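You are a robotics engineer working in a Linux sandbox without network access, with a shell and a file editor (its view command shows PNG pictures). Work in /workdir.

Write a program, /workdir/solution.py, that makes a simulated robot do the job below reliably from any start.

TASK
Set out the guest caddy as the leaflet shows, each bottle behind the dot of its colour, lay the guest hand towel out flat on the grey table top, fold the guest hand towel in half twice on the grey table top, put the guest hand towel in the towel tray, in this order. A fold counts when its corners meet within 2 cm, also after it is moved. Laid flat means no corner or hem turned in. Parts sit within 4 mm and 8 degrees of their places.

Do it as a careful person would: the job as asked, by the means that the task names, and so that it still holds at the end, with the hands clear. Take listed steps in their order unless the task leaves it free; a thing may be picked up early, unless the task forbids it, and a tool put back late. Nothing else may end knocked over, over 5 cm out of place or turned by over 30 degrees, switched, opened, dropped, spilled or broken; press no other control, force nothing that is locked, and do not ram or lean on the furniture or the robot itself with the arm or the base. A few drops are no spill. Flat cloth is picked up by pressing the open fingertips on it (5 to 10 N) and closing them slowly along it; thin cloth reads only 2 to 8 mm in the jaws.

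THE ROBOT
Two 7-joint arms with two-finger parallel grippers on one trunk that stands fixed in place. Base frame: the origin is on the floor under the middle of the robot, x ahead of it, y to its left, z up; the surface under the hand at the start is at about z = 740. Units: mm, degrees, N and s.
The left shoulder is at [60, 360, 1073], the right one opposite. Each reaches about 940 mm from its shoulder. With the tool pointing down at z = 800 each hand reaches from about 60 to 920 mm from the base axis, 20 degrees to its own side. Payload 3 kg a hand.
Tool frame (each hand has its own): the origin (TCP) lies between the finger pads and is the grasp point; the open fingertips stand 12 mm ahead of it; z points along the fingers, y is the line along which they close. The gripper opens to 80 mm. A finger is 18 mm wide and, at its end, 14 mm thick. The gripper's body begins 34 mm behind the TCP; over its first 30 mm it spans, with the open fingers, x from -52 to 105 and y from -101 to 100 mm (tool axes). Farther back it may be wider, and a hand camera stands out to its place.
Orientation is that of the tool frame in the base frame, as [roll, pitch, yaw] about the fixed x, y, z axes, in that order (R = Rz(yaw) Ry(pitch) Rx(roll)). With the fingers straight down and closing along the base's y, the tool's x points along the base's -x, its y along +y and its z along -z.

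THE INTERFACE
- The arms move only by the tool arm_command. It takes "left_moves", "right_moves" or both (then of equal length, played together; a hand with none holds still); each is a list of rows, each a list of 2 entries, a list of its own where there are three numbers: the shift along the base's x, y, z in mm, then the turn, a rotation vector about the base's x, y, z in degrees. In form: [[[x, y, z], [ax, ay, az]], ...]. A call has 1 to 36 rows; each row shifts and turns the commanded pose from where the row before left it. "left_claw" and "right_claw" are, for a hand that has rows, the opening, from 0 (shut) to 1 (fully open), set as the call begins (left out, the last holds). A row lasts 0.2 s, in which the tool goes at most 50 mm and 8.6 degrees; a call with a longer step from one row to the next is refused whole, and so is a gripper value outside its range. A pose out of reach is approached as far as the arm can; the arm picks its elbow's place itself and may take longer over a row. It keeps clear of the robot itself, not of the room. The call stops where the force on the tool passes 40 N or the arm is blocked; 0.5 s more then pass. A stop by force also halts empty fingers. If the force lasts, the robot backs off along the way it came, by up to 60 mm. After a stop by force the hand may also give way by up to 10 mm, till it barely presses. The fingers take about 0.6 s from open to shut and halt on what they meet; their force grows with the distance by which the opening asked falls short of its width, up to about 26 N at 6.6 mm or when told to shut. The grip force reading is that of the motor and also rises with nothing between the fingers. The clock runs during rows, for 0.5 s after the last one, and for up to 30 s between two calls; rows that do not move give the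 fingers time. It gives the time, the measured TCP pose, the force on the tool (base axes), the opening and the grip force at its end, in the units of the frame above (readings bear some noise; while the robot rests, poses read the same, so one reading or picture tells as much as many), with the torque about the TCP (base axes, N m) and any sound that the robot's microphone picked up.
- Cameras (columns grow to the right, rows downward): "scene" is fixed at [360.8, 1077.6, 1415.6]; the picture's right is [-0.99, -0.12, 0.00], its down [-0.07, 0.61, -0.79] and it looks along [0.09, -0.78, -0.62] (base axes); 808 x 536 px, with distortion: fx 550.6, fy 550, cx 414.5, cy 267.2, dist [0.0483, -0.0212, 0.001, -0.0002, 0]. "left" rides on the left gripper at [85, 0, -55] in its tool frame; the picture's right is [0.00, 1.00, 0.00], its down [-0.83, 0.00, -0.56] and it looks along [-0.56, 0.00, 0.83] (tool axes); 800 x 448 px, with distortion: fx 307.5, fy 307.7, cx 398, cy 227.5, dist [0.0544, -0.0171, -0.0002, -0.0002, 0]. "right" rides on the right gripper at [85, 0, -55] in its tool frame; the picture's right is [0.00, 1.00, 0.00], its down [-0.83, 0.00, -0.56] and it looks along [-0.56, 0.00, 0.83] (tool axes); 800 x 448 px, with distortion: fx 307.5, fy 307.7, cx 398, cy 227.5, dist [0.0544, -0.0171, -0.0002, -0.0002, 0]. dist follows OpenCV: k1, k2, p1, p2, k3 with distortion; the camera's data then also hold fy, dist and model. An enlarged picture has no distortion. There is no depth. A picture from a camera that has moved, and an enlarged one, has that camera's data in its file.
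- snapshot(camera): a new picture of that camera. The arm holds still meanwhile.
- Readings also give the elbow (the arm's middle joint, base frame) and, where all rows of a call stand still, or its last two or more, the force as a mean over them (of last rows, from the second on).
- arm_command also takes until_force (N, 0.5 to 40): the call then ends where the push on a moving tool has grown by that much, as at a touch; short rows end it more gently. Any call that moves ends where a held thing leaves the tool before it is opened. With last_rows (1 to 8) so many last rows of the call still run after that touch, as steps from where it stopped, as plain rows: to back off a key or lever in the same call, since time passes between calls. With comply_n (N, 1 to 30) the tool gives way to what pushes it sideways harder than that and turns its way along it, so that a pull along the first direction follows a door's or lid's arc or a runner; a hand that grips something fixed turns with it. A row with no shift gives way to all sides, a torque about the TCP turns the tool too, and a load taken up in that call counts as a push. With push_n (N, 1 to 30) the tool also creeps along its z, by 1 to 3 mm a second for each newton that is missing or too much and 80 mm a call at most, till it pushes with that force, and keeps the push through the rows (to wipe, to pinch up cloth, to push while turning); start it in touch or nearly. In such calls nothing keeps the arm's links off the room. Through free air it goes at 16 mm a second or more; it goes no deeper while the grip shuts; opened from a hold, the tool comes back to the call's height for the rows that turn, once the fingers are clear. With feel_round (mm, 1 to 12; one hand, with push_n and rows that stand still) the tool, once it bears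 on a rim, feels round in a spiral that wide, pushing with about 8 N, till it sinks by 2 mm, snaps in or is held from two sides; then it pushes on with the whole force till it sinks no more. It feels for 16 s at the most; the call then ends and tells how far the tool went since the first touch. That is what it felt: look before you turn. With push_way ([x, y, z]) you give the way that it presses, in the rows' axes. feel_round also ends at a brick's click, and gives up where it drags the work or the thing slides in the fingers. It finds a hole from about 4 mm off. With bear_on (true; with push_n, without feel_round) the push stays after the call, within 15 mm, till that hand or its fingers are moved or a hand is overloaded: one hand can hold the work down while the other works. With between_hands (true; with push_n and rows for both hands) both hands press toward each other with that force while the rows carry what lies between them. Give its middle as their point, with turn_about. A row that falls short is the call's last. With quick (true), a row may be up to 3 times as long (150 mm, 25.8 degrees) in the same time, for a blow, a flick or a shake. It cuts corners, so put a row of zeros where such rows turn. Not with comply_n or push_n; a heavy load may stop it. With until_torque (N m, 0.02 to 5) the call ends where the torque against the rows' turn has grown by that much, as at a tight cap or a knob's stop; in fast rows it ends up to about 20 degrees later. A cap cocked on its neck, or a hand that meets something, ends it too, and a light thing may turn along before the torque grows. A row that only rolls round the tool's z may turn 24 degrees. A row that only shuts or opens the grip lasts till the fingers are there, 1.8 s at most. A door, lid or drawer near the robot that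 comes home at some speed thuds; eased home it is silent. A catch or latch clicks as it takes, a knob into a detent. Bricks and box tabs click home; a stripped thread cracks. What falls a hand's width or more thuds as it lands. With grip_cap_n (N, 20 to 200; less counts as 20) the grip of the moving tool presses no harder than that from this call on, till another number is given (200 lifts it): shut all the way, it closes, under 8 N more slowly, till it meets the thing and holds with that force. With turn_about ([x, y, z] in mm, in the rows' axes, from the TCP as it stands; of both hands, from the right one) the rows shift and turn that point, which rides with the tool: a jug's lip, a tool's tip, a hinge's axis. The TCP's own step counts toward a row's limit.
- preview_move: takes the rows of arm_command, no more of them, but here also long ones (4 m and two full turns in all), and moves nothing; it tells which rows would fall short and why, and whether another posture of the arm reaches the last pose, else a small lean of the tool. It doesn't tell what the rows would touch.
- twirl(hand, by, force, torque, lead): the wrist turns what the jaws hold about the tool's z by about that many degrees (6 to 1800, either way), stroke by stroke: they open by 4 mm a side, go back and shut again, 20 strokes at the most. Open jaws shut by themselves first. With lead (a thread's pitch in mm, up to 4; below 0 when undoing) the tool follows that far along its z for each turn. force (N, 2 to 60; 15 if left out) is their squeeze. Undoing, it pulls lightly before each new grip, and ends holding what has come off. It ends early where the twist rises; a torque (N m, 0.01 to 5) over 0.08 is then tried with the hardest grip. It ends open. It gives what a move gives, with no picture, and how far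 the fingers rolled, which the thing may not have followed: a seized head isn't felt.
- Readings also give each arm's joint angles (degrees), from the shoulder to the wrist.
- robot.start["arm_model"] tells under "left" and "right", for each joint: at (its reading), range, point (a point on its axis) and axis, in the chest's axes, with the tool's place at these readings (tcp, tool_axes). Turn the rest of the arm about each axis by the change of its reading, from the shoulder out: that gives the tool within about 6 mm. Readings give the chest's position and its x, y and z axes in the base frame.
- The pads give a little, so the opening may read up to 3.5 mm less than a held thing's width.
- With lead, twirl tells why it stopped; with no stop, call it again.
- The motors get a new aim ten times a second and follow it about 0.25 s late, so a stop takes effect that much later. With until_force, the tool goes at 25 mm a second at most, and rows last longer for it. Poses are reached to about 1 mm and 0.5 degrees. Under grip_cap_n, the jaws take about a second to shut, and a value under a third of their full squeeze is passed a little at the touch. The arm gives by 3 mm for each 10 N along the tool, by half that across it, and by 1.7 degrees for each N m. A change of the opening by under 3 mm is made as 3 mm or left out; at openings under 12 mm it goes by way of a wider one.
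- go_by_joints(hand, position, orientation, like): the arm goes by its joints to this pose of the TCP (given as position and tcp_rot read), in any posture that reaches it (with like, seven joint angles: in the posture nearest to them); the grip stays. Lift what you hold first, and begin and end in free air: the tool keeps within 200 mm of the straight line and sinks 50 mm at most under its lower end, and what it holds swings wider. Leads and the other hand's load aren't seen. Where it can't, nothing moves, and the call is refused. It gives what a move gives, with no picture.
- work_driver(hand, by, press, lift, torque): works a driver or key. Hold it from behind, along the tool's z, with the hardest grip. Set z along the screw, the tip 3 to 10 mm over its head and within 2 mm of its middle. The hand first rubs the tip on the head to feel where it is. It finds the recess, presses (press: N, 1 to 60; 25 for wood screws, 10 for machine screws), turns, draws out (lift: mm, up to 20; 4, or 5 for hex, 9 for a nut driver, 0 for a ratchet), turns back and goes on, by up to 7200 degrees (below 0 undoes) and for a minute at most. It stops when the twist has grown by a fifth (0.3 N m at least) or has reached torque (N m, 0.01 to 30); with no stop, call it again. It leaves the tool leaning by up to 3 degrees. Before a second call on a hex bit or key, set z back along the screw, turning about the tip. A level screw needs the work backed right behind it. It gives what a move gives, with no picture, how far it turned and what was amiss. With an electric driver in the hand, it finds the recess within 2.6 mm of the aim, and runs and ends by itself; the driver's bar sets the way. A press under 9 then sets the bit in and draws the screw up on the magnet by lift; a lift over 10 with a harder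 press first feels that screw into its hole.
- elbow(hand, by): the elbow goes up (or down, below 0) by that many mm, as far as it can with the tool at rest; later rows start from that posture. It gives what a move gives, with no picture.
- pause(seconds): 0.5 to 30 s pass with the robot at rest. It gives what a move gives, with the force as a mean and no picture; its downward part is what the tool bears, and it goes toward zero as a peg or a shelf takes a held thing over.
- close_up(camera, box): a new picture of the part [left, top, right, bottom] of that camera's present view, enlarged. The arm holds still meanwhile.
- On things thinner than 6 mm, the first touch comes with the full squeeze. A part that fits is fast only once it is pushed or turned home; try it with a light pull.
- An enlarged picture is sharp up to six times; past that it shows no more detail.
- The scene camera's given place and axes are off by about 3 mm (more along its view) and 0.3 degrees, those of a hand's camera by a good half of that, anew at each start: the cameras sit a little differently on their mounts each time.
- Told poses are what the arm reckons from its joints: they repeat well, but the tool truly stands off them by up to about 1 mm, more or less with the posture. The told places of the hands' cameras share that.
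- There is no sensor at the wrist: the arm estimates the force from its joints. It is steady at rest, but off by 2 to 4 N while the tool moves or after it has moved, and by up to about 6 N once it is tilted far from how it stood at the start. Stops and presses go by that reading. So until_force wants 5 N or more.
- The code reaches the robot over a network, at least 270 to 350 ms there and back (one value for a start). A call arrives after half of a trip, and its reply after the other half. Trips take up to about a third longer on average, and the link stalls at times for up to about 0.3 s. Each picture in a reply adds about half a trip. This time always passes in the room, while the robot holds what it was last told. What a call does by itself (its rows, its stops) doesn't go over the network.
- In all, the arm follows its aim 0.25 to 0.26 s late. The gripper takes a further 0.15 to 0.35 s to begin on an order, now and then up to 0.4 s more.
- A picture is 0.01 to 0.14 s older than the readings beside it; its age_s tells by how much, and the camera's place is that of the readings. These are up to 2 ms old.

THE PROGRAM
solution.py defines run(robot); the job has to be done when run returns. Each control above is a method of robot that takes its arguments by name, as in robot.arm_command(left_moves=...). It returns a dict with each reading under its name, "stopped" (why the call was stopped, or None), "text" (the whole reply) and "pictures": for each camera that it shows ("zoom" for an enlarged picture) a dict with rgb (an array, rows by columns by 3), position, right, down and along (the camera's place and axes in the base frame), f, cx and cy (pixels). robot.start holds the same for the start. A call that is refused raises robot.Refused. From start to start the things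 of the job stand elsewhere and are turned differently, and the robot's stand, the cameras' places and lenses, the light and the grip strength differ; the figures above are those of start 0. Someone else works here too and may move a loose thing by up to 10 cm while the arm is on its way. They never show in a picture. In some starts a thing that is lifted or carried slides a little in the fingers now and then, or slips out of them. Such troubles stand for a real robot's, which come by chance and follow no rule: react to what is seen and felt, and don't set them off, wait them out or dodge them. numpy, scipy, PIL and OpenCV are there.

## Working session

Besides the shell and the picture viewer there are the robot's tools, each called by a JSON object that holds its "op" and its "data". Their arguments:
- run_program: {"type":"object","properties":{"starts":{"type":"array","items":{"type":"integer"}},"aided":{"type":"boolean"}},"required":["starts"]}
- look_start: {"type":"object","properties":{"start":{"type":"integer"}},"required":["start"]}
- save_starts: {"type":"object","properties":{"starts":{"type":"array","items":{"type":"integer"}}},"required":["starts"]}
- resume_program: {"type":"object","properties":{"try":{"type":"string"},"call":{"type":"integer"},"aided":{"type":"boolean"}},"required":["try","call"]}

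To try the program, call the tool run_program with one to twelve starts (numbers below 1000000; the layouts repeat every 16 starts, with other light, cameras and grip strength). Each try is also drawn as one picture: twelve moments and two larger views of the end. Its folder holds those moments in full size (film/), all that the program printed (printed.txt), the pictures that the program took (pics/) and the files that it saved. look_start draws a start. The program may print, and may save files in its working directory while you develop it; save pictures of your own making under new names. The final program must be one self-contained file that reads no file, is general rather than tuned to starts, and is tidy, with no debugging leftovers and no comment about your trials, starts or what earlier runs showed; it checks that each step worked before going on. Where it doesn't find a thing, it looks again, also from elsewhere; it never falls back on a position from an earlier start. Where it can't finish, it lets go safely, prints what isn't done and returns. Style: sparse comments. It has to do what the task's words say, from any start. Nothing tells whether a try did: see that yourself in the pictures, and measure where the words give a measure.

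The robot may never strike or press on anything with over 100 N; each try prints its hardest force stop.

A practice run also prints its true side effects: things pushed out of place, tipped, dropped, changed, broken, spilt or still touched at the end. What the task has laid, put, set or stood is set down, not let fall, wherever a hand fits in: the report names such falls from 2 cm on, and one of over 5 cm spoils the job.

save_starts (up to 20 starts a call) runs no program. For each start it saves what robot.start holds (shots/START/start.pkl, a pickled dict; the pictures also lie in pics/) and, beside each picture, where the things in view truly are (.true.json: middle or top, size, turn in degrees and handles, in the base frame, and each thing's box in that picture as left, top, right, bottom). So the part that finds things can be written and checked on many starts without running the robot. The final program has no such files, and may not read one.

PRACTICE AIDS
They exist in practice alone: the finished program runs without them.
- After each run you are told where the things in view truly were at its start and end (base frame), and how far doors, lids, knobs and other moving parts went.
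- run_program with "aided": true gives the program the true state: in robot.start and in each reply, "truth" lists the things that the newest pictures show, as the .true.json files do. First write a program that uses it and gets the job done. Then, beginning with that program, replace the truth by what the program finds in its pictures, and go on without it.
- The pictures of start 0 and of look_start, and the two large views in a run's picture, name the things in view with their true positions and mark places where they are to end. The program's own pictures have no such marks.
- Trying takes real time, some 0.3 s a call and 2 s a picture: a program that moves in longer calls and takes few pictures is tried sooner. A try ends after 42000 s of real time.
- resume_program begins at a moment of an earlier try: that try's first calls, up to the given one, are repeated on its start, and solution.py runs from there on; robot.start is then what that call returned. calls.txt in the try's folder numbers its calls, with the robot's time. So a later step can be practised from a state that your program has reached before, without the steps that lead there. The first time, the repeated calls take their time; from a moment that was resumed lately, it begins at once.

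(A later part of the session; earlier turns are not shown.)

{"op": "run_program", "data": {"starts": [16,17,18,19,20,21,23,24,26,28,29,30], "aided": true}}

```text
start 16: the program crashed; ended at 9 s after 4 calls; force stops 0; side effects: none; picture: runs/016_start16/film.png
truly, at the start (base frame, mm): guest shampoo bottle middle [392.0, -57.0, 786.0], turned -105.0 degrees; guest conditioner bottle middle [401.0, -124.0, 786.0], turned -81.0 degrees; guest lotion bottle middle [530.0, 4.0, 786.0], turned 49.0 degrees; guest beaker middle [419.0, -332.0, 783.0], turned 76.0 degrees; guest soap dish middle [416.0, -207.0, 748.0], turned -90.0 degrees; guest soap middle [389.0, 15.0, 751.0], turned -128.0 degrees; guest toothbrush middle [327.0, -206.0, 761.0], turned -6.0 degrees; guest hand towel middle [465.0, 258.0, 761.0], its own corners [[486.0, 194.0, 743.0], [562.0, 260.0, 743.0], [552.0, 345.0, 743.0], [307.0, 329.0, 744.0]], 29% lying open; grey table top top [638.0, 200.0, 740.0], turned -90.0 degrees; towel tray top [495.0, 592.0, 746.0], turned -86.0 degrees; guest caddy middle [592.0, -160.0, 757.0], turned -90.0 degrees; caddy leaflet middle [829.0, -127.0, 873.0], turned -99.0 degrees; towel tray middle [495.0, 592.0, 757.0], turned -86.0 degrees; toothbrush rest middle [331.0, -182.0, 749.0], turned -96.0 degrees
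truly, at the end (base frame, mm): guest shampoo bottle middle [392.0, -57.0, 786.0], turned -105.0 degrees; guest conditioner bottle middle [401.0, -124.0, 786.0], turned -81.0 degrees; guest lotion bottle middle [530.0, 4.0, 786.0], turned 49.0 degrees; guest beaker middle [419.0, -332.0, 783.0], turned 76.0 degrees; guest soap dish middle [416.0, -207.0, 748.0], turned -90.0 degrees; guest soap middle [389.0, 15.0, 751.0], turned -128.0 degrees; guest toothbrush middle [327.0, -206.0, 761.0], turned -6.0 degrees; guest hand towel middle [465.0, 258.0, 761.0], its own corners [[486.0, 194.0, 743.0], [562.0, 260.0, 743.0], [552.0, 345.0, 743.0], [307.0, 329.0, 744.0]], 29% lying open; grey table top top [638.0, 200.0, 740.0], turned -90.0 degrees; towel tray top [495.0, 592.0, 746.0], turned -86.0 degrees; guest caddy middle [592.0, -160.0, 757.0], turned -90.0 degrees; towel tray middle [495.0, 592.0, 757.0], turned -86.0 degrees; toothbrush rest middle [331.0, -182.0, 749.0], turned -96.0 degrees; caddy leaflet middle [829.0, -127.0, 873.0], turned -99.0 degrees
Traceback (most recent call last):
  File "solution.py", line 1188, in run
    b=Bench(robot); c=Caddy(b); c.set_out(); b.look_at(b.caddy[:2,3]-(10,0),330)
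                                ~~~~~~~~~^^
  File "solution.py", line 1163, in g
    n=len(LAST); t0=time.process_time(); r=f(s,*a,**k); dt=time.process_time()-t0
                                           ~^^^^^^^^^^
  File "solution.py", line 1111, in set_out
    if part.frame is None or not self.put_in(part):
                                 ~~~~~~~~~~~^^^^^^
  File "solution.py", line 1086, in put_in
    plan, direct = self.plan(part)
                   ~~~~~~~~~^^^^^^
  File "solution.py", line 1163, in g
    n=len(LAST); t0=time.process_time(); r=f(s,*a,**k); dt=time.process_time()-t0
                                           ~^^^^^^^^^^
  File "solution.py", line 974, in plan
    plan = self.checked(self.options(part, part.frame, [self.seat(part)], blocks))
                        ~~~~~~~~~~~~^^^^^^^^^^^^^^^^^^^^^^^^^^^^^^^^^^^^^^^^^^^^^
  File "solution.py", line 924, in options
    picks = self.holds(hand, part, start, grip, part.spread, blocks)
  File "solution.py", line 918, in holds
    found += [(cost, pose, turned)] * (cost < math.inf)
             ~~~~~~~~~~~~~~~~~~~~~~~^~~~~~~~~~~~~~~~~~~
TypeError: can't multiply sequence by non-int of type 'numpy.bool'

start 17: the program crashed; ended at 10 s after 4 calls; force stops 0; side effects: none; picture: runs/016_start17/film.png
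truly, at the start (base frame, mm): guest shampoo bottle middle [536.0, -304.0, 786.0], turned -77.0 degrees; guest conditioner bottle middle [527.0, -399.0, 786.0], turned -119.0 degrees; guest lotion bottle middle [709.0, -120.0, 786.0], turned 60.0 degrees; guest beaker middle [669.0, -528.0, 783.0], turned -93.0 degrees; guest soap dish middle [504.0, -160.0, 748.0], turned -106.0 degrees; guest soap middle [586.0, -470.0, 751.0], turned -98.0 degrees; guest toothbrush middle [471.0, -354.0, 761.0], turned 4.0 degrees; guest hand towel middle [665.0, 56.0, 762.0], its own corners [[708.0, -6.0, 743.0], [769.0, 61.0, 743.0], [714.0, 187.0, 743.0], [489.0, 79.0, 751.0]], 32% lying open; grey table top top [738.0, 0.0, 740.0], turned -90.0 degrees; towel tray top [702.0, 367.0, 746.0], turned -100.0 degrees; towel tray middle [702.0, 367.0, 757.0], turned -100.0 degrees; toothbrush rest middle [470.0, -330.0, 749.0], turned -86.0 degrees; guest caddy middle [692.0, -360.0, 757.0], turned -90.0 degrees; caddy leaflet middle [922.0, -384.0, 873.0], turned -86.0 degrees
truly, at the end (base frame, mm): guest shampoo bottle middle [536.0, -304.0, 786.0], turned -77.0 degrees; guest conditioner bottle middle [527.0, -399.0, 786.0], turned -119.0 degrees; guest lotion bottle middle [709.0, -120.0, 786.0], turned 60.0 degrees; guest beaker middle [669.0, -528.0, 783.0], turned -93.0 degrees; guest soap dish middle [504.0, -160.0, 748.0], turned -106.0 degrees; guest soap middle [586.0, -470.0, 751.0], turned -98.0 degrees; guest toothbrush middle [471.0, -354.0, 761.0], turned 4.0 degrees; guest hand towel middle [665.0, 56.0, 762.0], its own corners [[708.0, -6.0, 743.0], [769.0, 61.0, 743.0], [714.0, 187.0, 743.0], [489.0, 79.0, 751.0]], 32% lying open; grey table top top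 [738.0, 0.0, 740.0], turned -90.0 degrees; towel tray top [702.0, 367.0, 746.0], turned -100.0 degrees; guest caddy middle [692.0, -360.0, 757.0], turned -90.0 degrees; toothbrush rest middle [470.0, -330.0, 749.0], turned -86.0 degrees; caddy leaflet middle [922.0, -384.0, 873.0], turned -86.0 degrees
Traceback (most recent call last):
  File "solution.py", line 1188, in run
    b=Bench(robot); c=Caddy(b); c.set_out(); b.look_at(b.caddy[:2,3]-(10,0),330)
                                ~~~~~~~~~^^
  File "solution.py", line 1163, in g
    n=len(LAST); t0=time.process_time(); r=f(s,*a,**k); dt=time.process_time()-t0
                                           ~^^^^^^^^^^
  File "solution.py", line 1111, in set_out
    if part.frame is None or not self.put_in(part):
                                 ~~~~~~~~~~~^^^^^^
  File "solution.py", line 1086, in put_in
    plan, direct = self.plan(part)
                   ~~~~~~~~~^^^^^^
  File "solution.py", line 1163, in g
    n=len(LAST); t0=time.process_time(); r=f(s,*a,**k); dt=time.process_time()-t0
                                           ~^^^^^^^^^^
  File "solution.py", line 974, in plan
    plan = self.checked(self.options(part, part.frame, [self.seat(part)], blocks))
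                        ~~~~~~~~~~~~^^^^^^^^^^^^^^^^^^^^^^^^^^^^^^^^^^^^^^^^^^^^^
  File "solution.py", line 924, in options
    picks = self.holds(hand, part, start, grip, part.spread, blocks)
  File "solution.py", line 918, in holds
    found += [(cost, pose, turned)] * (cost < math.inf)
             ~~~~~~~~~~~~~~~~~~~~~~~^~~~~~~~~~~~~~~~~~~
TypeError: can't multiply sequence by non-int of type 'numpy.bool'

start 18: the program crashed; ended at 23 s after 6 calls; force stops 0; side effects: none; picture: runs/016_start18/film.png
truly, at the start (base frame, mm): guest shampoo bottle middle [456.0, -272.0, 786.0], turned -75.0 degrees; guest conditioner bottle middle [504.0, -356.0, 786.0], turned -73.0 degrees; guest lotion bottle middle [627.0, -190.0, 786.0], turned 150.0 degrees; guest beaker middle [405.0, -535.0, 783.0], turned -145.0 degrees; guest soap dish middle [499.0, -126.0, 748.0], turned 168.0 degrees; guest soap middle [523.0, -475.0, 751.0], turned 98.0 degrees; guest toothbrush middle [399.0, -397.0, 761.0], turned 2.0 degrees; guest hand towel middle [534.0, -11.0, 763.0], its own corners [[572.0, -74.0, 743.0], [634.0, 3.0, 743.0], [595.0, 107.0, 743.0], [361.0, 25.0, 748.0]], 31% lying open; grey table top top [688.0, 0.0, 740.0], turned -90.0 degrees; towel tray top [577.0, 376.0, 746.0], turned -85.0 degrees; guest caddy middle [642.0, -360.0, 757.0], turned -90.0 degrees; toothbrush rest middle [400.0, -373.0, 749.0], turned -88.0 degrees; caddy leaflet middle [857.0, -412.0, 873.0], turned -87.0 degrees; towel tray middle [577.0, 376.0, 757.0], turned -85.0 degrees
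truly, at the end (base frame, mm): guest shampoo bottle middle [456.0, -272.0, 786.0], turned -75.0 degrees; guest conditioner bottle middle [504.0, -356.0, 786.0], turned -73.0 degrees; guest lotion bottle middle [627.0, -190.0, 786.0], turned 150.0 degrees; guest beaker middle [405.0, -535.0, 783.0], turned -145.0 degrees; guest soap dish middle [499.0, -126.0, 748.0], turned 168.0 degrees; guest soap middle [523.0, -475.0, 751.0], turned 98.0 degrees; guest toothbrush middle [399.0, -397.0, 761.0], turned 2.0 degrees; guest hand towel middle [534.0, -11.0, 763.0], its own corners [[572.0, -74.0, 743.0], [634.0, 3.0, 743.0], [595.0, 107.0, 743.0], [361.0, 25.0, 748.0]], 31% lying open; grey table top top [688.0, 0.0, 740.0], turned -90.0 degrees; towel tray top [577.0, 376.0, 746.0], turned -85.0 degrees; guest caddy middle [642.0, -360.0, 757.0], turned -90.0 degrees; caddy leaflet middle [857.0, -412.0, 873.0], turned -87.0 degrees; toothbrush rest middle [400.0, -373.0, 749.0], turned -88.0 degrees
Traceback (most recent call last):
  File "solution.py", line 1188, in run
    b=Bench(robot); c=Caddy(b); c.set_out(); b.look_at(b.caddy[:2,3]-(10,0),330)
                                ~~~~~~~~~^^
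  File "solution.py", line 1163, in g
    n=len(LAST); t0=time.process_time(); r=f(s,*a,**k); dt=time.process_time()-t0
                                           ~^^^^^^^^^^
  File "solution.py", line 1111, in set_out
    if part.frame is None or not self.put_in(part):
                                 ~~~~~~~~~~~^^^^^^
  File "solution.py", line 1086, in put_in
    plan, direct = self.plan(part)
                   ~~~~~~~~~^^^^^^
  File "solution.py", line 1163, in g
    n=len(LAST); t0=time.process_time(); r=f(s,*a,**k); dt=time.process_time()-t0
                                           ~^^^^^^^^^^
  File "solution.py", line 974, in plan
    plan = self.checked(self.options(part, part.frame, [self.seat(part)], blocks))
                        ~~~~~~~~~~~~^^^^^^^^^^^^^^^^^^^^^^^^^^^^^^^^^^^^^^^^^^^^^
  File "solution.py", line 924, in options
    picks = self.holds(hand, part, start, grip, part.spread, blocks)
  File "solution.py", line 918, in holds
    found += [(cost, pose, turned)] * (cost < math.inf)
             ~~~~~~~~~~~~~~~~~~~~~~~^~~~~~~~~~~~~~~~~~~
TypeError: can't multiply sequence by non-int of type 'numpy.bool'

start 19: the program crashed; ended at 11 s after 4 calls; force stops 0; side effects: none; picture: runs/016_start19/film.png
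truly, at the start (base frame, mm): guest shampoo bottle middle [403.0, -168.0, 786.0], turned -92.0 degrees; guest conditioner bottle middle [491.0, -309.0, 786.0], turned -75.0 degrees; guest lotion bottle middle [489.0, -104.0, 786.0], turned 80.0 degrees; guest beaker middle [482.0, -374.0, 783.0], turned 179.0 degrees; guest soap dish middle [374.0, -439.0, 748.0], turned 0.0 degrees; guest soap middle [457.0, -239.0, 751.0], turned -39.0 degrees; guest toothbrush middle [331.0, -274.0, 761.0], turned -35.0 degrees; guest hand towel middle [467.0, 102.0, 761.0], its own corners [[466.0, 32.0, 743.0], [560.0, 66.0, 743.0], [583.0, 159.0, 743.0], [339.0, 221.0, 748.0]], 30% lying open; grey table top top [638.0, 100.0, 740.0], turned -90.0 degrees; towel tray top [487.0, 505.0, 746.0], turned -81.0 degrees; guest caddy middle [592.0, -260.0, 757.0], turned -90.0 degrees; caddy leaflet middle [802.0, -172.0, 873.0], turned -92.0 degrees; toothbrush rest middle [346.0, -255.0, 749.0], turned -125.0 degrees; towel tray middle [487.0, 505.0, 757.0], turned -81.0 degrees
truly, at the end (base frame, mm): guest shampoo bottle middle [403.0, -168.0, 786.0], turned -92.0 degrees; guest conditioner bottle middle [491.0, -309.0, 786.0], turned -75.0 degrees; guest lotion bottle middle [489.0, -104.0, 786.0], turned 80.0 degrees; guest beaker middle [482.0, -374.0, 783.0], turned 179.0 degrees; guest soap dish middle [374.0, -439.0, 748.0], turned 0.0 degrees; guest soap middle [457.0, -239.0, 751.0], turned -39.0 degrees; guest toothbrush middle [331.0, -274.0, 761.0], turned -35.0 degrees; guest hand towel middle [467.0, 102.0, 761.0], its own corners [[466.0, 32.0, 743.0], [560.0, 66.0, 743.0], [583.0, 159.0, 743.0], [339.0, 221.0, 748.0]], 30% lying open; grey table top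 top [638.0, 100.0, 740.0], turned -90.0 degrees; towel tray top [487.0, 505.0, 746.0], turned -81.0 degrees; guest caddy middle [592.0, -260.0, 757.0], turned -90.0 degrees; toothbrush rest middle [346.0, -255.0, 749.0], turned -125.0 degrees; towel tray middle [487.0, 505.0, 757.0], turned -81.0 degrees; caddy leaflet middle [802.0, -172.0, 873.0], turned -92.0 degrees
Traceback (most recent call last):
  File "solution.py", line 1188, in run
    b=Bench(robot); c=Caddy(b); c.set_out(); b.look_at(b.caddy[:2,3]-(10,0),330)
                                ~~~~~~~~~^^
  File "solution.py", line 1163, in g
    n=len(LAST); t0=time.process_time(); r=f(s,*a,**k); dt=time.process_time()-t0
                                           ~^^^^^^^^^^
  File "solution.py", line 1111, in set_out
    if part.frame is None or not self.put_in(part):
                                 ~~~~~~~~~~~^^^^^^
  File "solution.py", line 1086, in put_in
    plan, direct = self.plan(part)
                   ~~~~~~~~~^^^^^^
  File "solution.py", line 1163, in g
    n=len(LAST); t0=time.process_time(); r=f(s,*a,**k); dt=time.process_time()-t0
                                           ~^^^^^^^^^^
  File "solution.py", line 974, in plan
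    plan = self.checked(self.options(part, part.frame, [self.seat(part)], blocks))
                        ~~~~~~~~~~~~^^^^^^^^^^^^^^^^^^^^^^^^^^^^^^^^^^^^^^^^^^^^^
  File "solution.py", line 924, in options
    picks = self.holds(hand, part, start, grip, part.spread, blocks)
  File "solution.py", line 918, in holds
    found += [(cost, pose, turned)] * (cost < math.inf)
             ~~~~~~~~~~~~~~~~~~~~~~~^~~~~~~~~~~~~~~~~~~
TypeError: can't multiply sequence by non-int of type 'numpy.bool'

start 20: the program crashed; ended at 38 s after 13 calls; force stops 0; side effects: none; picture: runs/016_start20/film.png
truly, at the start (base frame, mm): guest shampoo bottle middle [550.0, -338.0, 786.0], turned 27.0 degrees; guest conditioner bottle middle [585.0, -401.0, 786.0], turned -96.0 degrees; guest lotion bottle middle [581.0, -191.0, 786.0], turned -83.0 degrees; guest beaker middle [630.0, -569.0, 783.0], turned -133.0 degrees; guest soap dish middle [673.0, -110.0, 748.0], turned -72.0 degrees; guest soap middle [519.0, -411.0, 751.0], turned -126.0 degrees; guest toothbrush middle [468.0, -244.0, 761.0], turned 3.0 degrees; guest hand towel middle [595.0, -6.0, 767.0], its own corners [[601.0, -80.0, 743.0], [709.0, -117.0, 758.0], [673.0, -50.0, 778.0], [507.0, 121.0, 765.0]], 23% lying open; grey table top top [738.0, 0.0, 740.0], turned -90.0 degrees; towel tray top [681.0, 419.0, 746.0], turned -72.0 degrees; toothbrush rest middle [468.0, -220.0, 749.0], turned -87.0 degrees; guest caddy middle [692.0, -360.0, 757.0], turned -90.0 degrees; towel tray middle [681.0, 419.0, 757.0], turned -72.0 degrees
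truly, at the end (base frame, mm): guest shampoo bottle middle [550.0, -338.0, 786.0], turned 27.0 degrees; guest conditioner bottle middle [585.0, -401.0, 786.0], turned -96.0 degrees; guest lotion bottle middle [581.0, -191.0, 786.0], turned -83.0 degrees; guest beaker middle [630.0, -569.0, 783.0], turned -133.0 degrees; guest soap dish middle [673.0, -110.0, 748.0], turned -72.0 degrees; guest soap middle [519.0, -411.0, 751.0], turned -126.0 degrees; guest toothbrush middle [468.0, -244.0, 761.0], turned 3.0 degrees; guest hand towel middle [595.0, -6.0, 767.0], its own corners [[601.0, -80.0, 743.0], [709.0, -117.0, 758.0], [673.0, -50.0, 778.0], [507.0, 121.0, 765.0]], 23% lying open; grey table top top [738.0, 0.0, 740.0], turned -90.0 degrees; towel tray top [681.0, 419.0, 746.0], turned -72.0 degrees
Traceback (most recent call last):
  File "solution.py", line 1188, in run
    b=Bench(robot); c=Caddy(b); c.set_out(); b.look_at(b.caddy[:2,3]-(10,0),330)
                                ~~~~~~~~~^^
  File "solution.py", line 1163, in g
    n=len(LAST); t0=time.process_time(); r=f(s,*a,**k); dt=time.process_time()-t0
                                           ~^^^^^^^^^^
  File "solution.py", line 1111, in set_out
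    if part.frame is None or not self.put_in(part):
                                 ~~~~~~~~~~~^^^^^^
  File "solution.py", line 1086, in put_in
    plan, direct = self.plan(part)
                   ~~~~~~~~~^^^^^^
  File "solution.py", line 1163, in g
    n=len(LAST); t0=time.process_time(); r=f(s,*a,**k); dt=time.process_time()-t0
                                           ~^^^^^^^^^^
  File "solution.py", line 974, in plan
    plan = self.checked(self.options(part, part.frame, [self.seat(part)], blocks))
                        ~~~~~~~~~~~~^^^^^^^^^^^^^^^^^^^^^^^^^^^^^^^^^^^^^^^^^^^^^
  File "solution.py", line 924, in options
    picks = self.holds(hand, part, start, grip, part.spread, blocks)
  File "solution.py", line 918, in holds
    found += [(cost, pose, turned)] * (cost < math.inf)
             ~~~~~~~~~~~~~~~~~~~~~~~^~~~~~~~~~~~~~~~~~~
TypeError: can't multiply sequence by non-int of type 'numpy.bool'

start 21: the program crashed; ended at 12 s after 4 calls; force stops 0; side effects: none; picture: runs/016_start21/film.png
truly, at the start (base frame, mm): guest shampoo bottle middle [492.0, -516.0, 786.0], turned -79.0 degrees; guest conditioner bottle middle [552.0, -568.0, 786.0], turned -55.0 degrees; guest lotion bottle middle [561.0, -480.0, 786.0], turned -120.0 degrees; guest beaker middle [618.0, -748.0, 783.0], turned 58.0 degrees; guest soap dish middle [461.0, -425.0, 748.0], turned -48.0 degrees; guest soap middle [629.0, -357.0, 751.0], turned -159.0 degrees; guest toothbrush middle [439.0, -574.0, 761.0], turned 0.0 degrees; guest hand towel middle [586.0, -165.0, 762.0], its own corners [[618.0, -229.0, 743.0], [684.0, -155.0, 743.0], [655.0, -57.0, 743.0], [412.0, -122.0, 750.0]], 31% lying open; grey table top top [738.0, -200.0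, 740.0], turned -90.0 degrees; towel tray top [592.0, 119.0, 746.0], turned -115.0 degrees; toothbrush rest middle [440.0, -550.0, 749.0], turned -90.0 degrees; towel tray middle [592.0, 119.0, 757.0], turned -115.0 degrees; guest caddy middle [692.0, -560.0, 757.0], turned -90.0 degrees
truly, at the end (base frame, mm): guest shampoo bottle middle [492.0, -516.0, 786.0], turned -79.0 degrees; guest conditioner bottle middle [552.0, -568.0, 786.0], turned -55.0 degrees; guest lotion bottle middle [561.0, -480.0, 786.0], turned -120.0 degrees; guest beaker middle [618.0, -748.0, 783.0], turned 58.0 degrees; guest soap dish middle [461.0, -425.0, 748.0], turned -48.0 degrees; guest soap middle [629.0, -357.0, 751.0], turned -159.0 degrees; guest toothbrush middle [439.0, -574.0, 761.0], turned 0.0 degrees; guest hand towel middle [586.0, -165.0, 762.0], its own corners [[618.0, -229.0, 743.0], [684.0, -155.0, 743.0], [655.0, -57.0, 743.0], [412.0, -122.0, 750.0]], 31% lying open; grey table top top [738.0, -200.0, 740.0], turned -90.0 degrees; towel tray top [592.0, 119.0, 746.0], turned -115.0 degrees; guest caddy middle [692.0, -560.0, 757.0], turned -90.0 degrees; caddy leaflet middle [879.0, -625.0, 873.0], turned -90.0 degrees; toothbrush rest middle [440.0, -550.0, 749.0], turned -90.0 degrees
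Traceback (most recent call last):
  File "solution.py", line 1188, in run
    b=Bench(robot); c=Caddy(b); c.set_out(); b.look_at(b.caddy[:2,3]-(10,0),330)
                                ~~~~~~~~~^^
  File "solution.py", line 1163, in g
    n=len(LAST); t0=time.process_time(); r=f(s,*a,**k); dt=time.process_time()-t0
                                           ~^^^^^^^^^^
  File "solution.py", line 1111, in set_out
    if part.frame is None or not self.put_in(part):
                                 ~~~~~~~~~~~^^^^^^
  File "solution.py", line 1086, in put_in
    plan, direct = self.plan(part)
                   ~~~~~~~~~^^^^^^
  File "solution.py", line 1163, in g
    n=len(LAST); t0=time.process_time(); r=f(s,*a,**k); dt=time.process_time()-t0
                                           ~^^^^^^^^^^
  File "solution.py", line 974, in plan
    plan = self.checked(self.options(part, part.frame, [self.seat(part)], blocks))
                        ~~~~~~~~~~~~^^^^^^^^^^^^^^^^^^^^^^^^^^^^^^^^^^^^^^^^^^^^^
  File "solution.py", line 924, in options
    picks = self.holds(hand, part, start, grip, part.spread, blocks)
  File "solution.py", line 918, in holds
    found += [(cost, pose, turned)] * (cost < math.inf)
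             ~~~~~~~~~~~~~~~~~~~~~~~^~~~~~~~~~~~~~~~~~~
TypeError: can't multiply sequence by non-int of type 'numpy.bool'

start 23: the program crashed; ended at 10 s after 4 calls; force stops 0; side effects: none; picture: runs/016_start23/film.png
truly, at the start (base frame, mm): guest shampoo bottle middle [517.0, -238.0, 786.0], turned -74.0 degrees; guest conditioner bottle middle [457.0, -206.0, 786.0], turned -107.0 degrees; guest lotion bottle middle [632.0, -84.0, 786.0], turned -81.0 degrees; guest beaker middle [518.0, -423.0, 783.0], turned -135.0 degrees; guest soap dish middle [443.0, -84.0, 748.0], turned -19.0 degrees; guest soap middle [459.0, -317.0, 751.0], turned -97.0 degrees; guest toothbrush middle [390.0, -254.0, 761.0], turned 3.0 degrees; guest hand towel middle [560.0, 168.0, 761.0], its own corners [[583.0, 101.0, 743.0], [658.0, 165.0, 743.0], [643.0, 267.0, 743.0], [400.0, 240.0, 750.0]], 31% lying open; grey table top top [688.0, 100.0, 740.0], turned -90.0 degrees; towel tray top [634.0, 421.0, 746.0], turned -79.0 degrees; guest caddy middle [642.0, -260.0, 757.0], turned -90.0 degrees; caddy leaflet middle [878.0, -207.0, 873.0], turned -90.0 degrees; toothbrush rest middle [390.0, -230.0, 749.0], turned -87.0 degrees; towel tray middle [634.0, 421.0, 757.0], turned -79.0 degrees
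truly, at the end (base frame, mm): guest shampoo bottle middle [517.0, -238.0, 786.0], turned -74.0 degrees; guest conditioner bottle middle [457.0, -206.0, 786.0], turned -107.0 degrees; guest lotion bottle middle [632.0, -84.0, 786.0], turned -81.0 degrees; guest beaker middle [518.0, -423.0, 783.0], turned -135.0 degrees; guest soap dish middle [443.0, -84.0, 748.0], turned -19.0 degrees; guest soap middle [459.0, -317.0, 751.0], turned -97.0 degrees; guest toothbrush middle [390.0, -254.0, 761.0], turned 3.0 degrees; guest hand towel middle [560.0, 168.0, 761.0], its own corners [[583.0, 101.0, 743.0], [658.0, 165.0, 743.0], [643.0, 267.0, 743.0], [400.0, 240.0, 750.0]], 31% lying open; grey table top top [688.0, 100.0, 740.0], turned -90.0 degrees; towel tray top [634.0, 421.0, 746.0], turned -79.0 degrees; guest caddy middle [642.0, -260.0, 757.0], turned -90.0 degrees; toothbrush rest middle [390.0, -230.0, 749.0], turned -87.0 degrees; caddy leaflet middle [878.0, -207.0, 873.0], turned -90.0 degrees
Traceback (most recent call last):
  File "solution.py", line 1188, in run
    b=Bench(robot); c=Caddy(b); c.set_out(); b.look_at(b.caddy[:2,3]-(10,0),330)
                                ~~~~~~~~~^^
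  File "solution.py", line 1163, in g
    n=len(LAST); t0=time.process_time(); r=f(s,*a,**k); dt=time.process_time()-t0
                                           ~^^^^^^^^^^
  File "solution.py", line 1111, in set_out
    if part.frame is None or not self.put_in(part):
                                 ~~~~~~~~~~~^^^^^^
  File "solution.py", line 1086, in put_in
    plan, direct = self.plan(part)
                   ~~~~~~~~~^^^^^^
  File "solution.py", line 1163, in g
    n=len(LAST); t0=time.process_time(); r=f(s,*a,**k); dt=time.process_time()-t0
                                           ~^^^^^^^^^^
  File "solution.py", line 974, in plan
    plan = self.checked(self.options(part, part.frame, [self.seat(part)], blocks))
                        ~~~~~~~~~~~~^^^^^^^^^^^^^^^^^^^^^^^^^^^^^^^^^^^^^^^^^^^^^
  File "solution.py", line 924, in options
    picks = self.holds(hand, part, start, grip, part.spread, blocks)
  File "solution.py", line 918, in holds
    found += [(cost, pose, turned)] * (cost < math.inf)
             ~~~~~~~~~~~~~~~~~~~~~~~^~~~~~~~~~~~~~~~~~~
TypeError: can't multiply sequence by non-int of type 'numpy.bool'

start 24: the program crashed; ended at 11 s after 4 calls; force stops 0; side effects: none; picture: runs/016_start24/film.png
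truly, at the start (base frame, mm): guest shampoo bottle middle [458.0, -277.0, 786.0], turned -167.0 degrees; guest conditioner bottle middle [514.0, -324.0, 786.0], turned -109.0 degrees; guest lotion bottle middle [515.0, -236.0, 786.0], turned -18.0 degrees; guest beaker middle [502.0, -511.0, 783.0], turned -84.0 degrees; guest soap dish middle [501.0, -132.0, 748.0], turned 102.0 degrees; guest soap middle [500.0, -423.0, 751.0], turned -83.0 degrees; guest toothbrush middle [395.0, -379.0, 761.0], turned 1.0 degrees; guest hand towel middle [535.0, 144.0, 766.0], its own corners [[567.0, 83.0, 743.0], [632.0, 150.0, 743.0], [606.0, 247.0, 773.0], [369.0, 194.0, 744.0]], 28% lying open; grey table top top [688.0, 50.0, 740.0], turned -90.0 degrees; towel tray top [646.0, 365.0, 746.0], turned -64.0 degrees; toothbrush rest middle [396.0, -355.0, 749.0], turned -89.0 degrees; towel tray middle [646.0, 365.0, 757.0], turned -64.0 degrees; guest caddy middle [642.0, -310.0, 757.0], turned -90.0 degrees; caddy leaflet middle [851.0, -211.0, 873.0], turned -88.0 degrees
truly, at the end (base frame, mm): guest shampoo bottle middle [458.0, -277.0, 786.0], turned -167.0 degrees; guest conditioner bottle middle [514.0, -324.0, 786.0], turned -109.0 degrees; guest lotion bottle middle [515.0, -236.0, 786.0], turned -18.0 degrees; guest beaker middle [502.0, -511.0, 783.0], turned -84.0 degrees; guest soap dish middle [501.0, -132.0, 748.0], turned 102.0 degrees; guest soap middle [500.0, -423.0, 751.0], turned -83.0 degrees; guest toothbrush middle [395.0, -379.0, 761.0], turned 1.0 degrees; guest hand towel middle [535.0, 144.0, 766.0], its own corners [[567.0, 83.0, 743.0], [632.0, 150.0, 743.0], [606.0, 247.0, 773.0], [369.0, 194.0, 744.0]], 28% lying open; grey table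 top top [688.0, 50.0, 740.0], turned -90.0 degrees; towel tray top [646.0, 365.0, 746.0], turned -64.0 degrees; guest caddy middle [642.0, -310.0, 757.0], turned -90.0 degrees; toothbrush rest middle [396.0, -355.0, 749.0], turned -89.0 degrees; caddy leaflet middle [851.0, -211.0, 873.0], turned -88.0 degrees
Traceback (most recent call last):
  File "solution.py", line 1188, in run
    b=Bench(robot); c=Caddy(b); c.set_out(); b.look_at(b.caddy[:2,3]-(10,0),330)
                                ~~~~~~~~~^^
  File "solution.py", line 1163, in g
    n=len(LAST); t0=time.process_time(); r=f(s,*a,**k); dt=time.process_time()-t0
                                           ~^^^^^^^^^^
  File "solution.py", line 1111, in set_out
    if part.frame is None or not self.put_in(part):
                                 ~~~~~~~~~~~^^^^^^
  File "solution.py", line 1086, in put_in
    plan, direct = self.plan(part)
                   ~~~~~~~~~^^^^^^
  File "solution.py", line 1163, in g
    n=len(LAST); t0=time.process_time(); r=f(s,*a,**k); dt=time.process_time()-t0
                                           ~^^^^^^^^^^
  File "solution.py", line 974, in plan
    plan = self.checked(self.options(part, part.frame, [self.seat(part)], blocks))
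                        ~~~~~~~~~~~~^^^^^^^^^^^^^^^^^^^^^^^^^^^^^^^^^^^^^^^^^^^^^
  File "solution.py", line 924, in options
    picks = self.holds(hand, part, start, grip, part.spread, blocks)
  File "solution.py", line 918, in holds
    found += [(cost, pose, turned)] * (cost < math.inf)
             ~~~~~~~~~~~~~~~~~~~~~~~^~~~~~~~~~~~~~~~~~~
TypeError: can't multiply sequence by non-int of type 'numpy.bool'

start 26: the program crashed; ended at 10 s after 4 calls; force stops 0; side effects: none; picture: runs/016_start26/film.png
truly, at the start (base frame, mm): guest shampoo bottle middle [524.0, -312.0, 786.0], turned -56.0 degrees; guest conditioner bottle middle [574.0, -410.0, 786.0], turned -112.0 degrees; guest lotion bottle middle [462.0, -221.0, 786.0], turned 67.0 degrees; guest beaker middle [473.0, -513.0, 783.0], turned -128.0 degrees; guest soap dish middle [558.0, -151.0, 748.0], turned 177.0 degrees; guest soap middle [648.0, -562.0, 751.0], turned -40.0 degrees; guest toothbrush middle [443.0, -365.0, 761.0], turned -14.0 degrees; guest hand towel middle [576.0, -14.0, 762.0], its own corners [[592.0, -81.0, 743.0], [677.0, -26.0, 743.0], [666.0, 76.0, 743.0], [423.0, 66.0, 747.0]], 29% lying open; grey table top top [738.0, 0.0, 740.0], turned -90.0 degrees; towel tray top [710.0, 374.0, 746.0], turned -68.0 degrees; toothbrush rest middle [450.0, -343.0, 749.0], turned -104.0 degrees; guest caddy middle [692.0, -360.0, 757.0], turned -90.0 degrees; towel tray middle [710.0, 374.0, 757.0], turned -68.0 degrees; caddy leaflet middle [965.0, -327.0, 873.0], turned -90.0 degrees
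truly, at the end (base frame, mm): guest shampoo bottle middle [524.0, -312.0, 786.0], turned -56.0 degrees; guest conditioner bottle middle [574.0, -410.0, 786.0], turned -112.0 degrees; guest lotion bottle middle [462.0, -221.0, 786.0], turned 67.0 degrees; guest beaker middle [473.0, -513.0, 783.0], turned -128.0 degrees; guest soap dish middle [558.0, -151.0, 748.0], turned 177.0 degrees; guest soap middle [648.0, -562.0, 751.0], turned -40.0 degrees; guest toothbrush middle [443.0, -365.0, 761.0], turned -14.0 degrees; guest hand towel middle [576.0, -14.0, 762.0], its own corners [[592.0, -81.0, 743.0], [677.0, -26.0, 743.0], [666.0, 76.0, 743.0], [423.0, 66.0, 747.0]], 29% lying open; grey table top top [738.0, 0.0, 740.0], turned -90.0 degrees; towel tray top [710.0, 374.0, 746.0], turned -68.0 degrees; guest caddy middle [692.0, -360.0, 757.0], turned -90.0 degrees; toothbrush rest middle [450.0, -343.0, 749.0], turned -104.0 degrees; caddy leaflet middle [965.0, -327.0, 873.0], turned -90.0 degrees
Traceback (most recent call last):
  File "solution.py", line 1188, in run
    b=Bench(robot); c=Caddy(b); c.set_out(); b.look_at(b.caddy[:2,3]-(10,0),330)
                                ~~~~~~~~~^^
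  File "solution.py", line 1163, in g
    n=len(LAST); t0=time.process_time(); r=f(s,*a,**k); dt=time.process_time()-t0
                                           ~^^^^^^^^^^
  File "solution.py", line 1111, in set_out
    if part.frame is None or not self.put_in(part):
                                 ~~~~~~~~~~~^^^^^^
  File "solution.py", line 1086, in put_in
    plan, direct = self.plan(part)
                   ~~~~~~~~~^^^^^^
  File "solution.py", line 1163, in g
    n=len(LAST); t0=time.process_time(); r=f(s,*a,**k); dt=time.process_time()-t0
                                           ~^^^^^^^^^^
  File "solution.py", line 974, in plan
    plan = self.checked(self.options(part, part.frame, [self.seat(part)], blocks))
                        ~~~~~~~~~~~~^^^^^^^^^^^^^^^^^^^^^^^^^^^^^^^^^^^^^^^^^^^^^
  File "solution.py", line 924, in options
    picks = self.holds(hand, part, start, grip, part.spread, blocks)
  File "solution.py", line 918, in holds
    found += [(cost, pose, turned)] * (cost < math.inf)
             ~~~~~~~~~~~~~~~~~~~~~~~^~~~~~~~~~~~~~~~~~~
TypeError: can't multiply sequence by non-int of type 'numpy.bool'

start 28: the program crashed; ended at 11 s after 4 calls; force stops 0; side effects: none; picture: runs/016_start28/film.png
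truly, at the start (base frame, mm): guest shampoo bottle middle [420.0, -263.0, 786.0], turned 42.0 degrees; guest conditioner bottle middle [478.0, -254.0, 786.0], turned -104.0 degrees; guest lotion bottle middle [578.0, -95.0, 786.0], turned -59.0 degrees; guest beaker middle [452.0, -367.0, 783.0], turned 167.0 degrees; guest soap dish middle [427.0, -493.0, 748.0], turned 138.0 degrees; guest soap middle [363.0, -28.0, 751.0], turned 154.0 degrees; guest toothbrush middle [329.0, -253.0, 761.0], turned -23.0 degrees; guest hand towel middle [524.0, 149.0, 762.0], its own corners [[556.0, 87.0, 743.0], [619.0, 161.0, 743.0], [591.0, 258.0, 743.0], [350.0, 191.0, 750.0]], 31% lying open; grey table top top [638.0, 100.0, 740.0], turned -90.0 degrees; towel tray top [583.0, 475.0, 746.0], turned -76.0 degrees; guest caddy middle [592.0, -260.0, 757.0], turned -90.0 degrees; caddy leaflet middle [795.0, -218.0, 873.0], turned -83.0 degrees; toothbrush rest middle [339.0, -232.0, 749.0], turned -113.0 degrees; towel tray middle [583.0, 475.0, 757.0], turned -76.0 degrees
truly, at the end (base frame, mm): guest shampoo bottle middle [420.0, -263.0, 786.0], turned 42.0 degrees; guest conditioner bottle middle [478.0, -254.0, 786.0], turned -104.0 degrees; guest lotion bottle middle [578.0, -95.0, 786.0], turned -59.0 degrees; guest beaker middle [452.0, -367.0, 783.0], turned 167.0 degrees; guest soap dish middle [427.0, -493.0, 748.0], turned 138.0 degrees; guest soap middle [363.0, -28.0, 751.0], turned 154.0 degrees; guest toothbrush middle [329.0, -253.0, 761.0], turned -23.0 degrees; guest hand towel middle [524.0, 149.0, 762.0], its own corners [[556.0, 87.0, 743.0], [619.0, 161.0, 743.0], [591.0, 258.0, 743.0], [350.0, 191.0, 750.0]], 31% lying open; grey table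 top top [638.0, 100.0, 740.0], turned -90.0 degrees; towel tray top [583.0, 475.0, 746.0], turned -76.0 degrees; guest caddy middle [592.0, -260.0, 757.0], turned -90.0 degrees; caddy leaflet middle [795.0, -218.0, 873.0], turned -83.0 degrees; toothbrush rest middle [339.0, -232.0, 749.0], turned -113.0 degrees
Traceback (most recent call last):
  File "solution.py", line 1188, in run
    b=Bench(robot); c=Caddy(b); c.set_out(); b.look_at(b.caddy[:2,3]-(10,0),330)
                                ~~~~~~~~~^^
  File "solution.py", line 1163, in g
    n=len(LAST); t0=time.process_time(); r=f(s,*a,**k); dt=time.process_time()-t0
                                           ~^^^^^^^^^^
  File "solution.py", line 1111, in set_out
    if part.frame is None or not self.put_in(part):
                                 ~~~~~~~~~~~^^^^^^
  File "solution.py", line 1086, in put_in
    plan, direct = self.plan(part)
                   ~~~~~~~~~^^^^^^
  File "solution.py", line 1163, in g
    n=len(LAST); t0=time.process_time(); r=f(s,*a,**k); dt=time.process_time()-t0
                                           ~^^^^^^^^^^
  File "solution.py", line 974, in plan
    plan = self.checked(self.options(part, part.frame, [self.seat(part)], blocks))
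                        ~~~~~~~~~~~~^^^^^^^^^^^^^^^^^^^^^^^^^^^^^^^^^^^^^^^^^^^^^
  File "solution.py", line 924, in options
    picks = self.holds(hand, part, start, grip, part.spread, blocks)
  File "solution.py", line 918, in holds
    found += [(cost, pose, turned)] * (cost < math.inf)
             ~~~~~~~~~~~~~~~~~~~~~~~^~~~~~~~~~~~~~~~~~~
TypeError: can't multiply sequence by non-int of type 'numpy.bool'

start 29: the program crashed; ended at 20 s after 6 calls; force stops 0; side effects: none; picture: runs/016_start29/film.png
truly, at the start (base frame, mm): guest shampoo bottle middle [350.0, -200.0, 786.0], turned -107.0 degrees; guest conditioner bottle middle [384.0, -343.0, 786.0], turned 98.0 degrees; guest lotion bottle middle [425.0, -22.0, 786.0], turned -17.0 degrees; guest beaker middle [564.0, -435.0, 783.0], turned 168.0 degrees; guest soap dish middle [242.0, -96.0, 748.0], turned -101.0 degrees; guest soap middle [296.0, -398.0, 751.0], turned -89.0 degrees; guest toothbrush middle [235.0, -243.0, 761.0], turned 5.0 degrees; guest hand towel middle [417.0, 142.0, 761.0], its own corners [[420.0, 74.0, 743.0], [514.0, 119.0, 743.0], [526.0, 203.0, 743.0], [281.0, 246.0, 749.0]], 31% lying open; grey table top top [538.0, 100.0, 740.0], turned -90.0 degrees; towel tray top [393.0, 394.0, 746.0], turned -75.0 degrees; towel tray middle [393.0, 394.0, 757.0], turned -75.0 degrees; caddy leaflet middle [745.0, -130.0, 873.0], turned -85.0 degrees; guest caddy middle [492.0, -260.0, 757.0], turned -90.0 degrees; toothbrush rest middle [235.0, -219.0, 749.0], turned -85.0 degrees
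truly, at the end (base frame, mm): guest shampoo bottle middle [350.0, -200.0, 786.0], turned -107.0 degrees; guest conditioner bottle middle [384.0, -343.0, 786.0], turned 98.0 degrees; guest lotion bottle middle [425.0, -22.0, 786.0], turned -17.0 degrees; guest beaker middle [564.0, -435.0, 783.0], turned 168.0 degrees; guest soap dish middle [242.0, -96.0, 748.0], turned -101.0 degrees; guest soap middle [296.0, -398.0, 751.0], turned -89.0 degrees; guest toothbrush middle [235.0, -243.0, 761.0], turned 5.0 degrees; guest hand towel middle [417.0, 142.0, 761.0], its own corners [[420.0, 74.0, 743.0], [514.0, 119.0, 743.0], [526.0, 203.0, 743.0], [281.0, 246.0, 749.0]], 31% lying open; grey table top top [538.0, 100.0, 740.0], turned -90.0 degrees; towel tray top [393.0, 394.0, 746.0], turned -75.0 degrees; guest caddy middle [492.0, -260.0, 757.0], turned -90.0 degrees; towel tray middle [393.0, 394.0, 757.0], turned -75.0 degrees
Traceback (most recent call last):
  File "solution.py", line 1188, in run
    b=Bench(robot); c=Caddy(b); c.set_out(); b.look_at(b.caddy[:2,3]-(10,0),330)
                                ~~~~~~~~~^^
  File "solution.py", line 1163, in g
    n=len(LAST); t0=time.process_time(); r=f(s,*a,**k); dt=time.process_time()-t0
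                                           ~^^^^^^^^^^
  File "solution.py", line 1111, in set_out
    if part.frame is None or not self.put_in(part):
                                 ~~~~~~~~~~~^^^^^^
  File "solution.py", line 1086, in put_in
    plan, direct = self.plan(part)
                   ~~~~~~~~~^^^^^^
  File "solution.py", line 1163, in g
    n=len(LAST); t0=time.process_time(); r=f(s,*a,**k); dt=time.process_time()-t0
                                           ~^^^^^^^^^^
  File "solution.py", line 974, in plan
    plan = self.checked(self.options(part, part.frame, [self.seat(part)], blocks))
                        ~~~~~~~~~~~~^^^^^^^^^^^^^^^^^^^^^^^^^^^^^^^^^^^^^^^^^^^^^
  File "solution.py", line 924, in options
    picks = self.holds(hand, part, start, grip, part.spread, blocks)
  File "solution.py", line 918, in holds
    found += [(cost, pose, turned)] * (cost < math.inf)
             ~~~~~~~~~~~~~~~~~~~~~~~^~~~~~~~~~~~~~~~~~~
TypeError: can't multiply sequence by non-int of type 'numpy.bool'

start 30: the program crashed; ended at 11 s after 4 calls; force stops 0; side effects: none; picture: runs/016_start30/film.png
truly, at the start (base frame, mm): guest shampoo bottle middle [348.0, -100.0, 786.0], turned -17.0 degrees; guest conditioner bottle middle [383.0, -300.0, 786.0], turned -146.0 degrees; guest lotion bottle middle [438.0, -33.0, 786.0], turned 175.0 degrees; guest beaker middle [305.0, -399.0, 783.0], turned -75.0 degrees; guest soap dish middle [352.0, -14.0, 748.0], turned -147.0 degrees; guest soap middle [342.0, -167.0, 751.0], turned 94.0 degrees; guest toothbrush middle [287.0, -214.0, 761.0], turned 0.0 degrees; guest hand towel middle [445.0, 213.0, 761.0], its own corners [[448.0, 145.0, 743.0], [541.0, 188.0, 743.0], [555.0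, 268.0, 743.0], [309.0, 320.0, 748.0]], 30% lying open; grey table top top [588.0, 150.0, 740.0], turned -90.0 degrees; towel tray top [449.0, 557.0, 746.0], turned -61.0 degrees; caddy leaflet middle [765.0, -162.0, 873.0], turned -89.0 degrees; guest caddy middle [542.0, -210.0, 757.0], turned -90.0 degrees; towel tray middle [449.0, 557.0, 757.0], turned -61.0 degrees; toothbrush rest middle [288.0, -190.0, 749.0], turned -90.0 degrees
truly, at the end (base frame, mm): guest shampoo bottle middle [348.0, -100.0, 786.0], turned -17.0 degrees; guest conditioner bottle middle [383.0, -300.0, 786.0], turned -146.0 degrees; guest lotion bottle middle [438.0, -33.0, 786.0], turned 175.0 degrees; guest beaker middle [305.0, -399.0, 783.0], turned -75.0 degrees; guest soap dish middle [352.0, -14.0, 748.0], turned -147.0 degrees; guest soap middle [342.0, -167.0, 751.0], turned 94.0 degrees; guest toothbrush middle [287.0, -214.0, 761.0], turned 0.0 degrees; guest hand towel middle [445.0, 213.0, 761.0], its own corners [[448.0, 145.0, 743.0], [541.0, 188.0, 743.0], [555.0, 268.0, 743.0], [309.0, 320.0, 748.0]], 30% lying open; grey table top top [588.0, 150.0, 740.0], turned -90.0 degrees; towel tray top [449.0, 557.0, 746.0], turned -61.0 degrees; guest caddy middle [542.0, -210.0, 757.0], turned -90.0 degrees; towel tray middle [449.0, 557.0, 757.0], turned -61.0 degrees; toothbrush rest middle [288.0, -190.0, 749.0], turned -90.0 degrees; caddy leaflet middle [765.0, -162.0, 873.0], turned -89.0 degrees
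Traceback (most recent call last):
  File "solution.py", line 1188, in run
    b=Bench(robot); c=Caddy(b); c.set_out(); b.look_at(b.caddy[:2,3]-(10,0),330)
                                ~~~~~~~~~^^
  File "solution.py", line 1163, in g
    n=len(LAST); t0=time.process_time(); r=f(s,*a,**k); dt=time.process_time()-t0
                                           ~^^^^^^^^^^
  File "solution.py", line 1111, in set_out
    if part.frame is None or not self.put_in(part):
                                 ~~~~~~~~~~~^^^^^^
  File "solution.py", line 1086, in put_in
    plan, direct = self.plan(part)
                   ~~~~~~~~~^^^^^^
  File "solution.py", line 1163, in g
    n=len(LAST); t0=time.process_time(); r=f(s,*a,**k); dt=time.process_time()-t0
                                           ~^^^^^^^^^^
  File "solution.py", line 974, in plan
    plan = self.checked(self.options(part, part.frame, [self.seat(part)], blocks))
                        ~~~~~~~~~~~~^^^^^^^^^^^^^^^^^^^^^^^^^^^^^^^^^^^^^^^^^^^^^
  File "solution.py", line 924, in options
    picks = self.holds(hand, part, start, grip, part.spread, blocks)
  File "solution.py", line 918, in holds
    found += [(cost, pose, turned)] * (cost < math.inf)
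             ~~~~~~~~~~~~~~~~~~~~~~~^~~~~~~~~~~~~~~~~~~
TypeError: can't multiply sequence by non-int of type 'numpy.bool'
```

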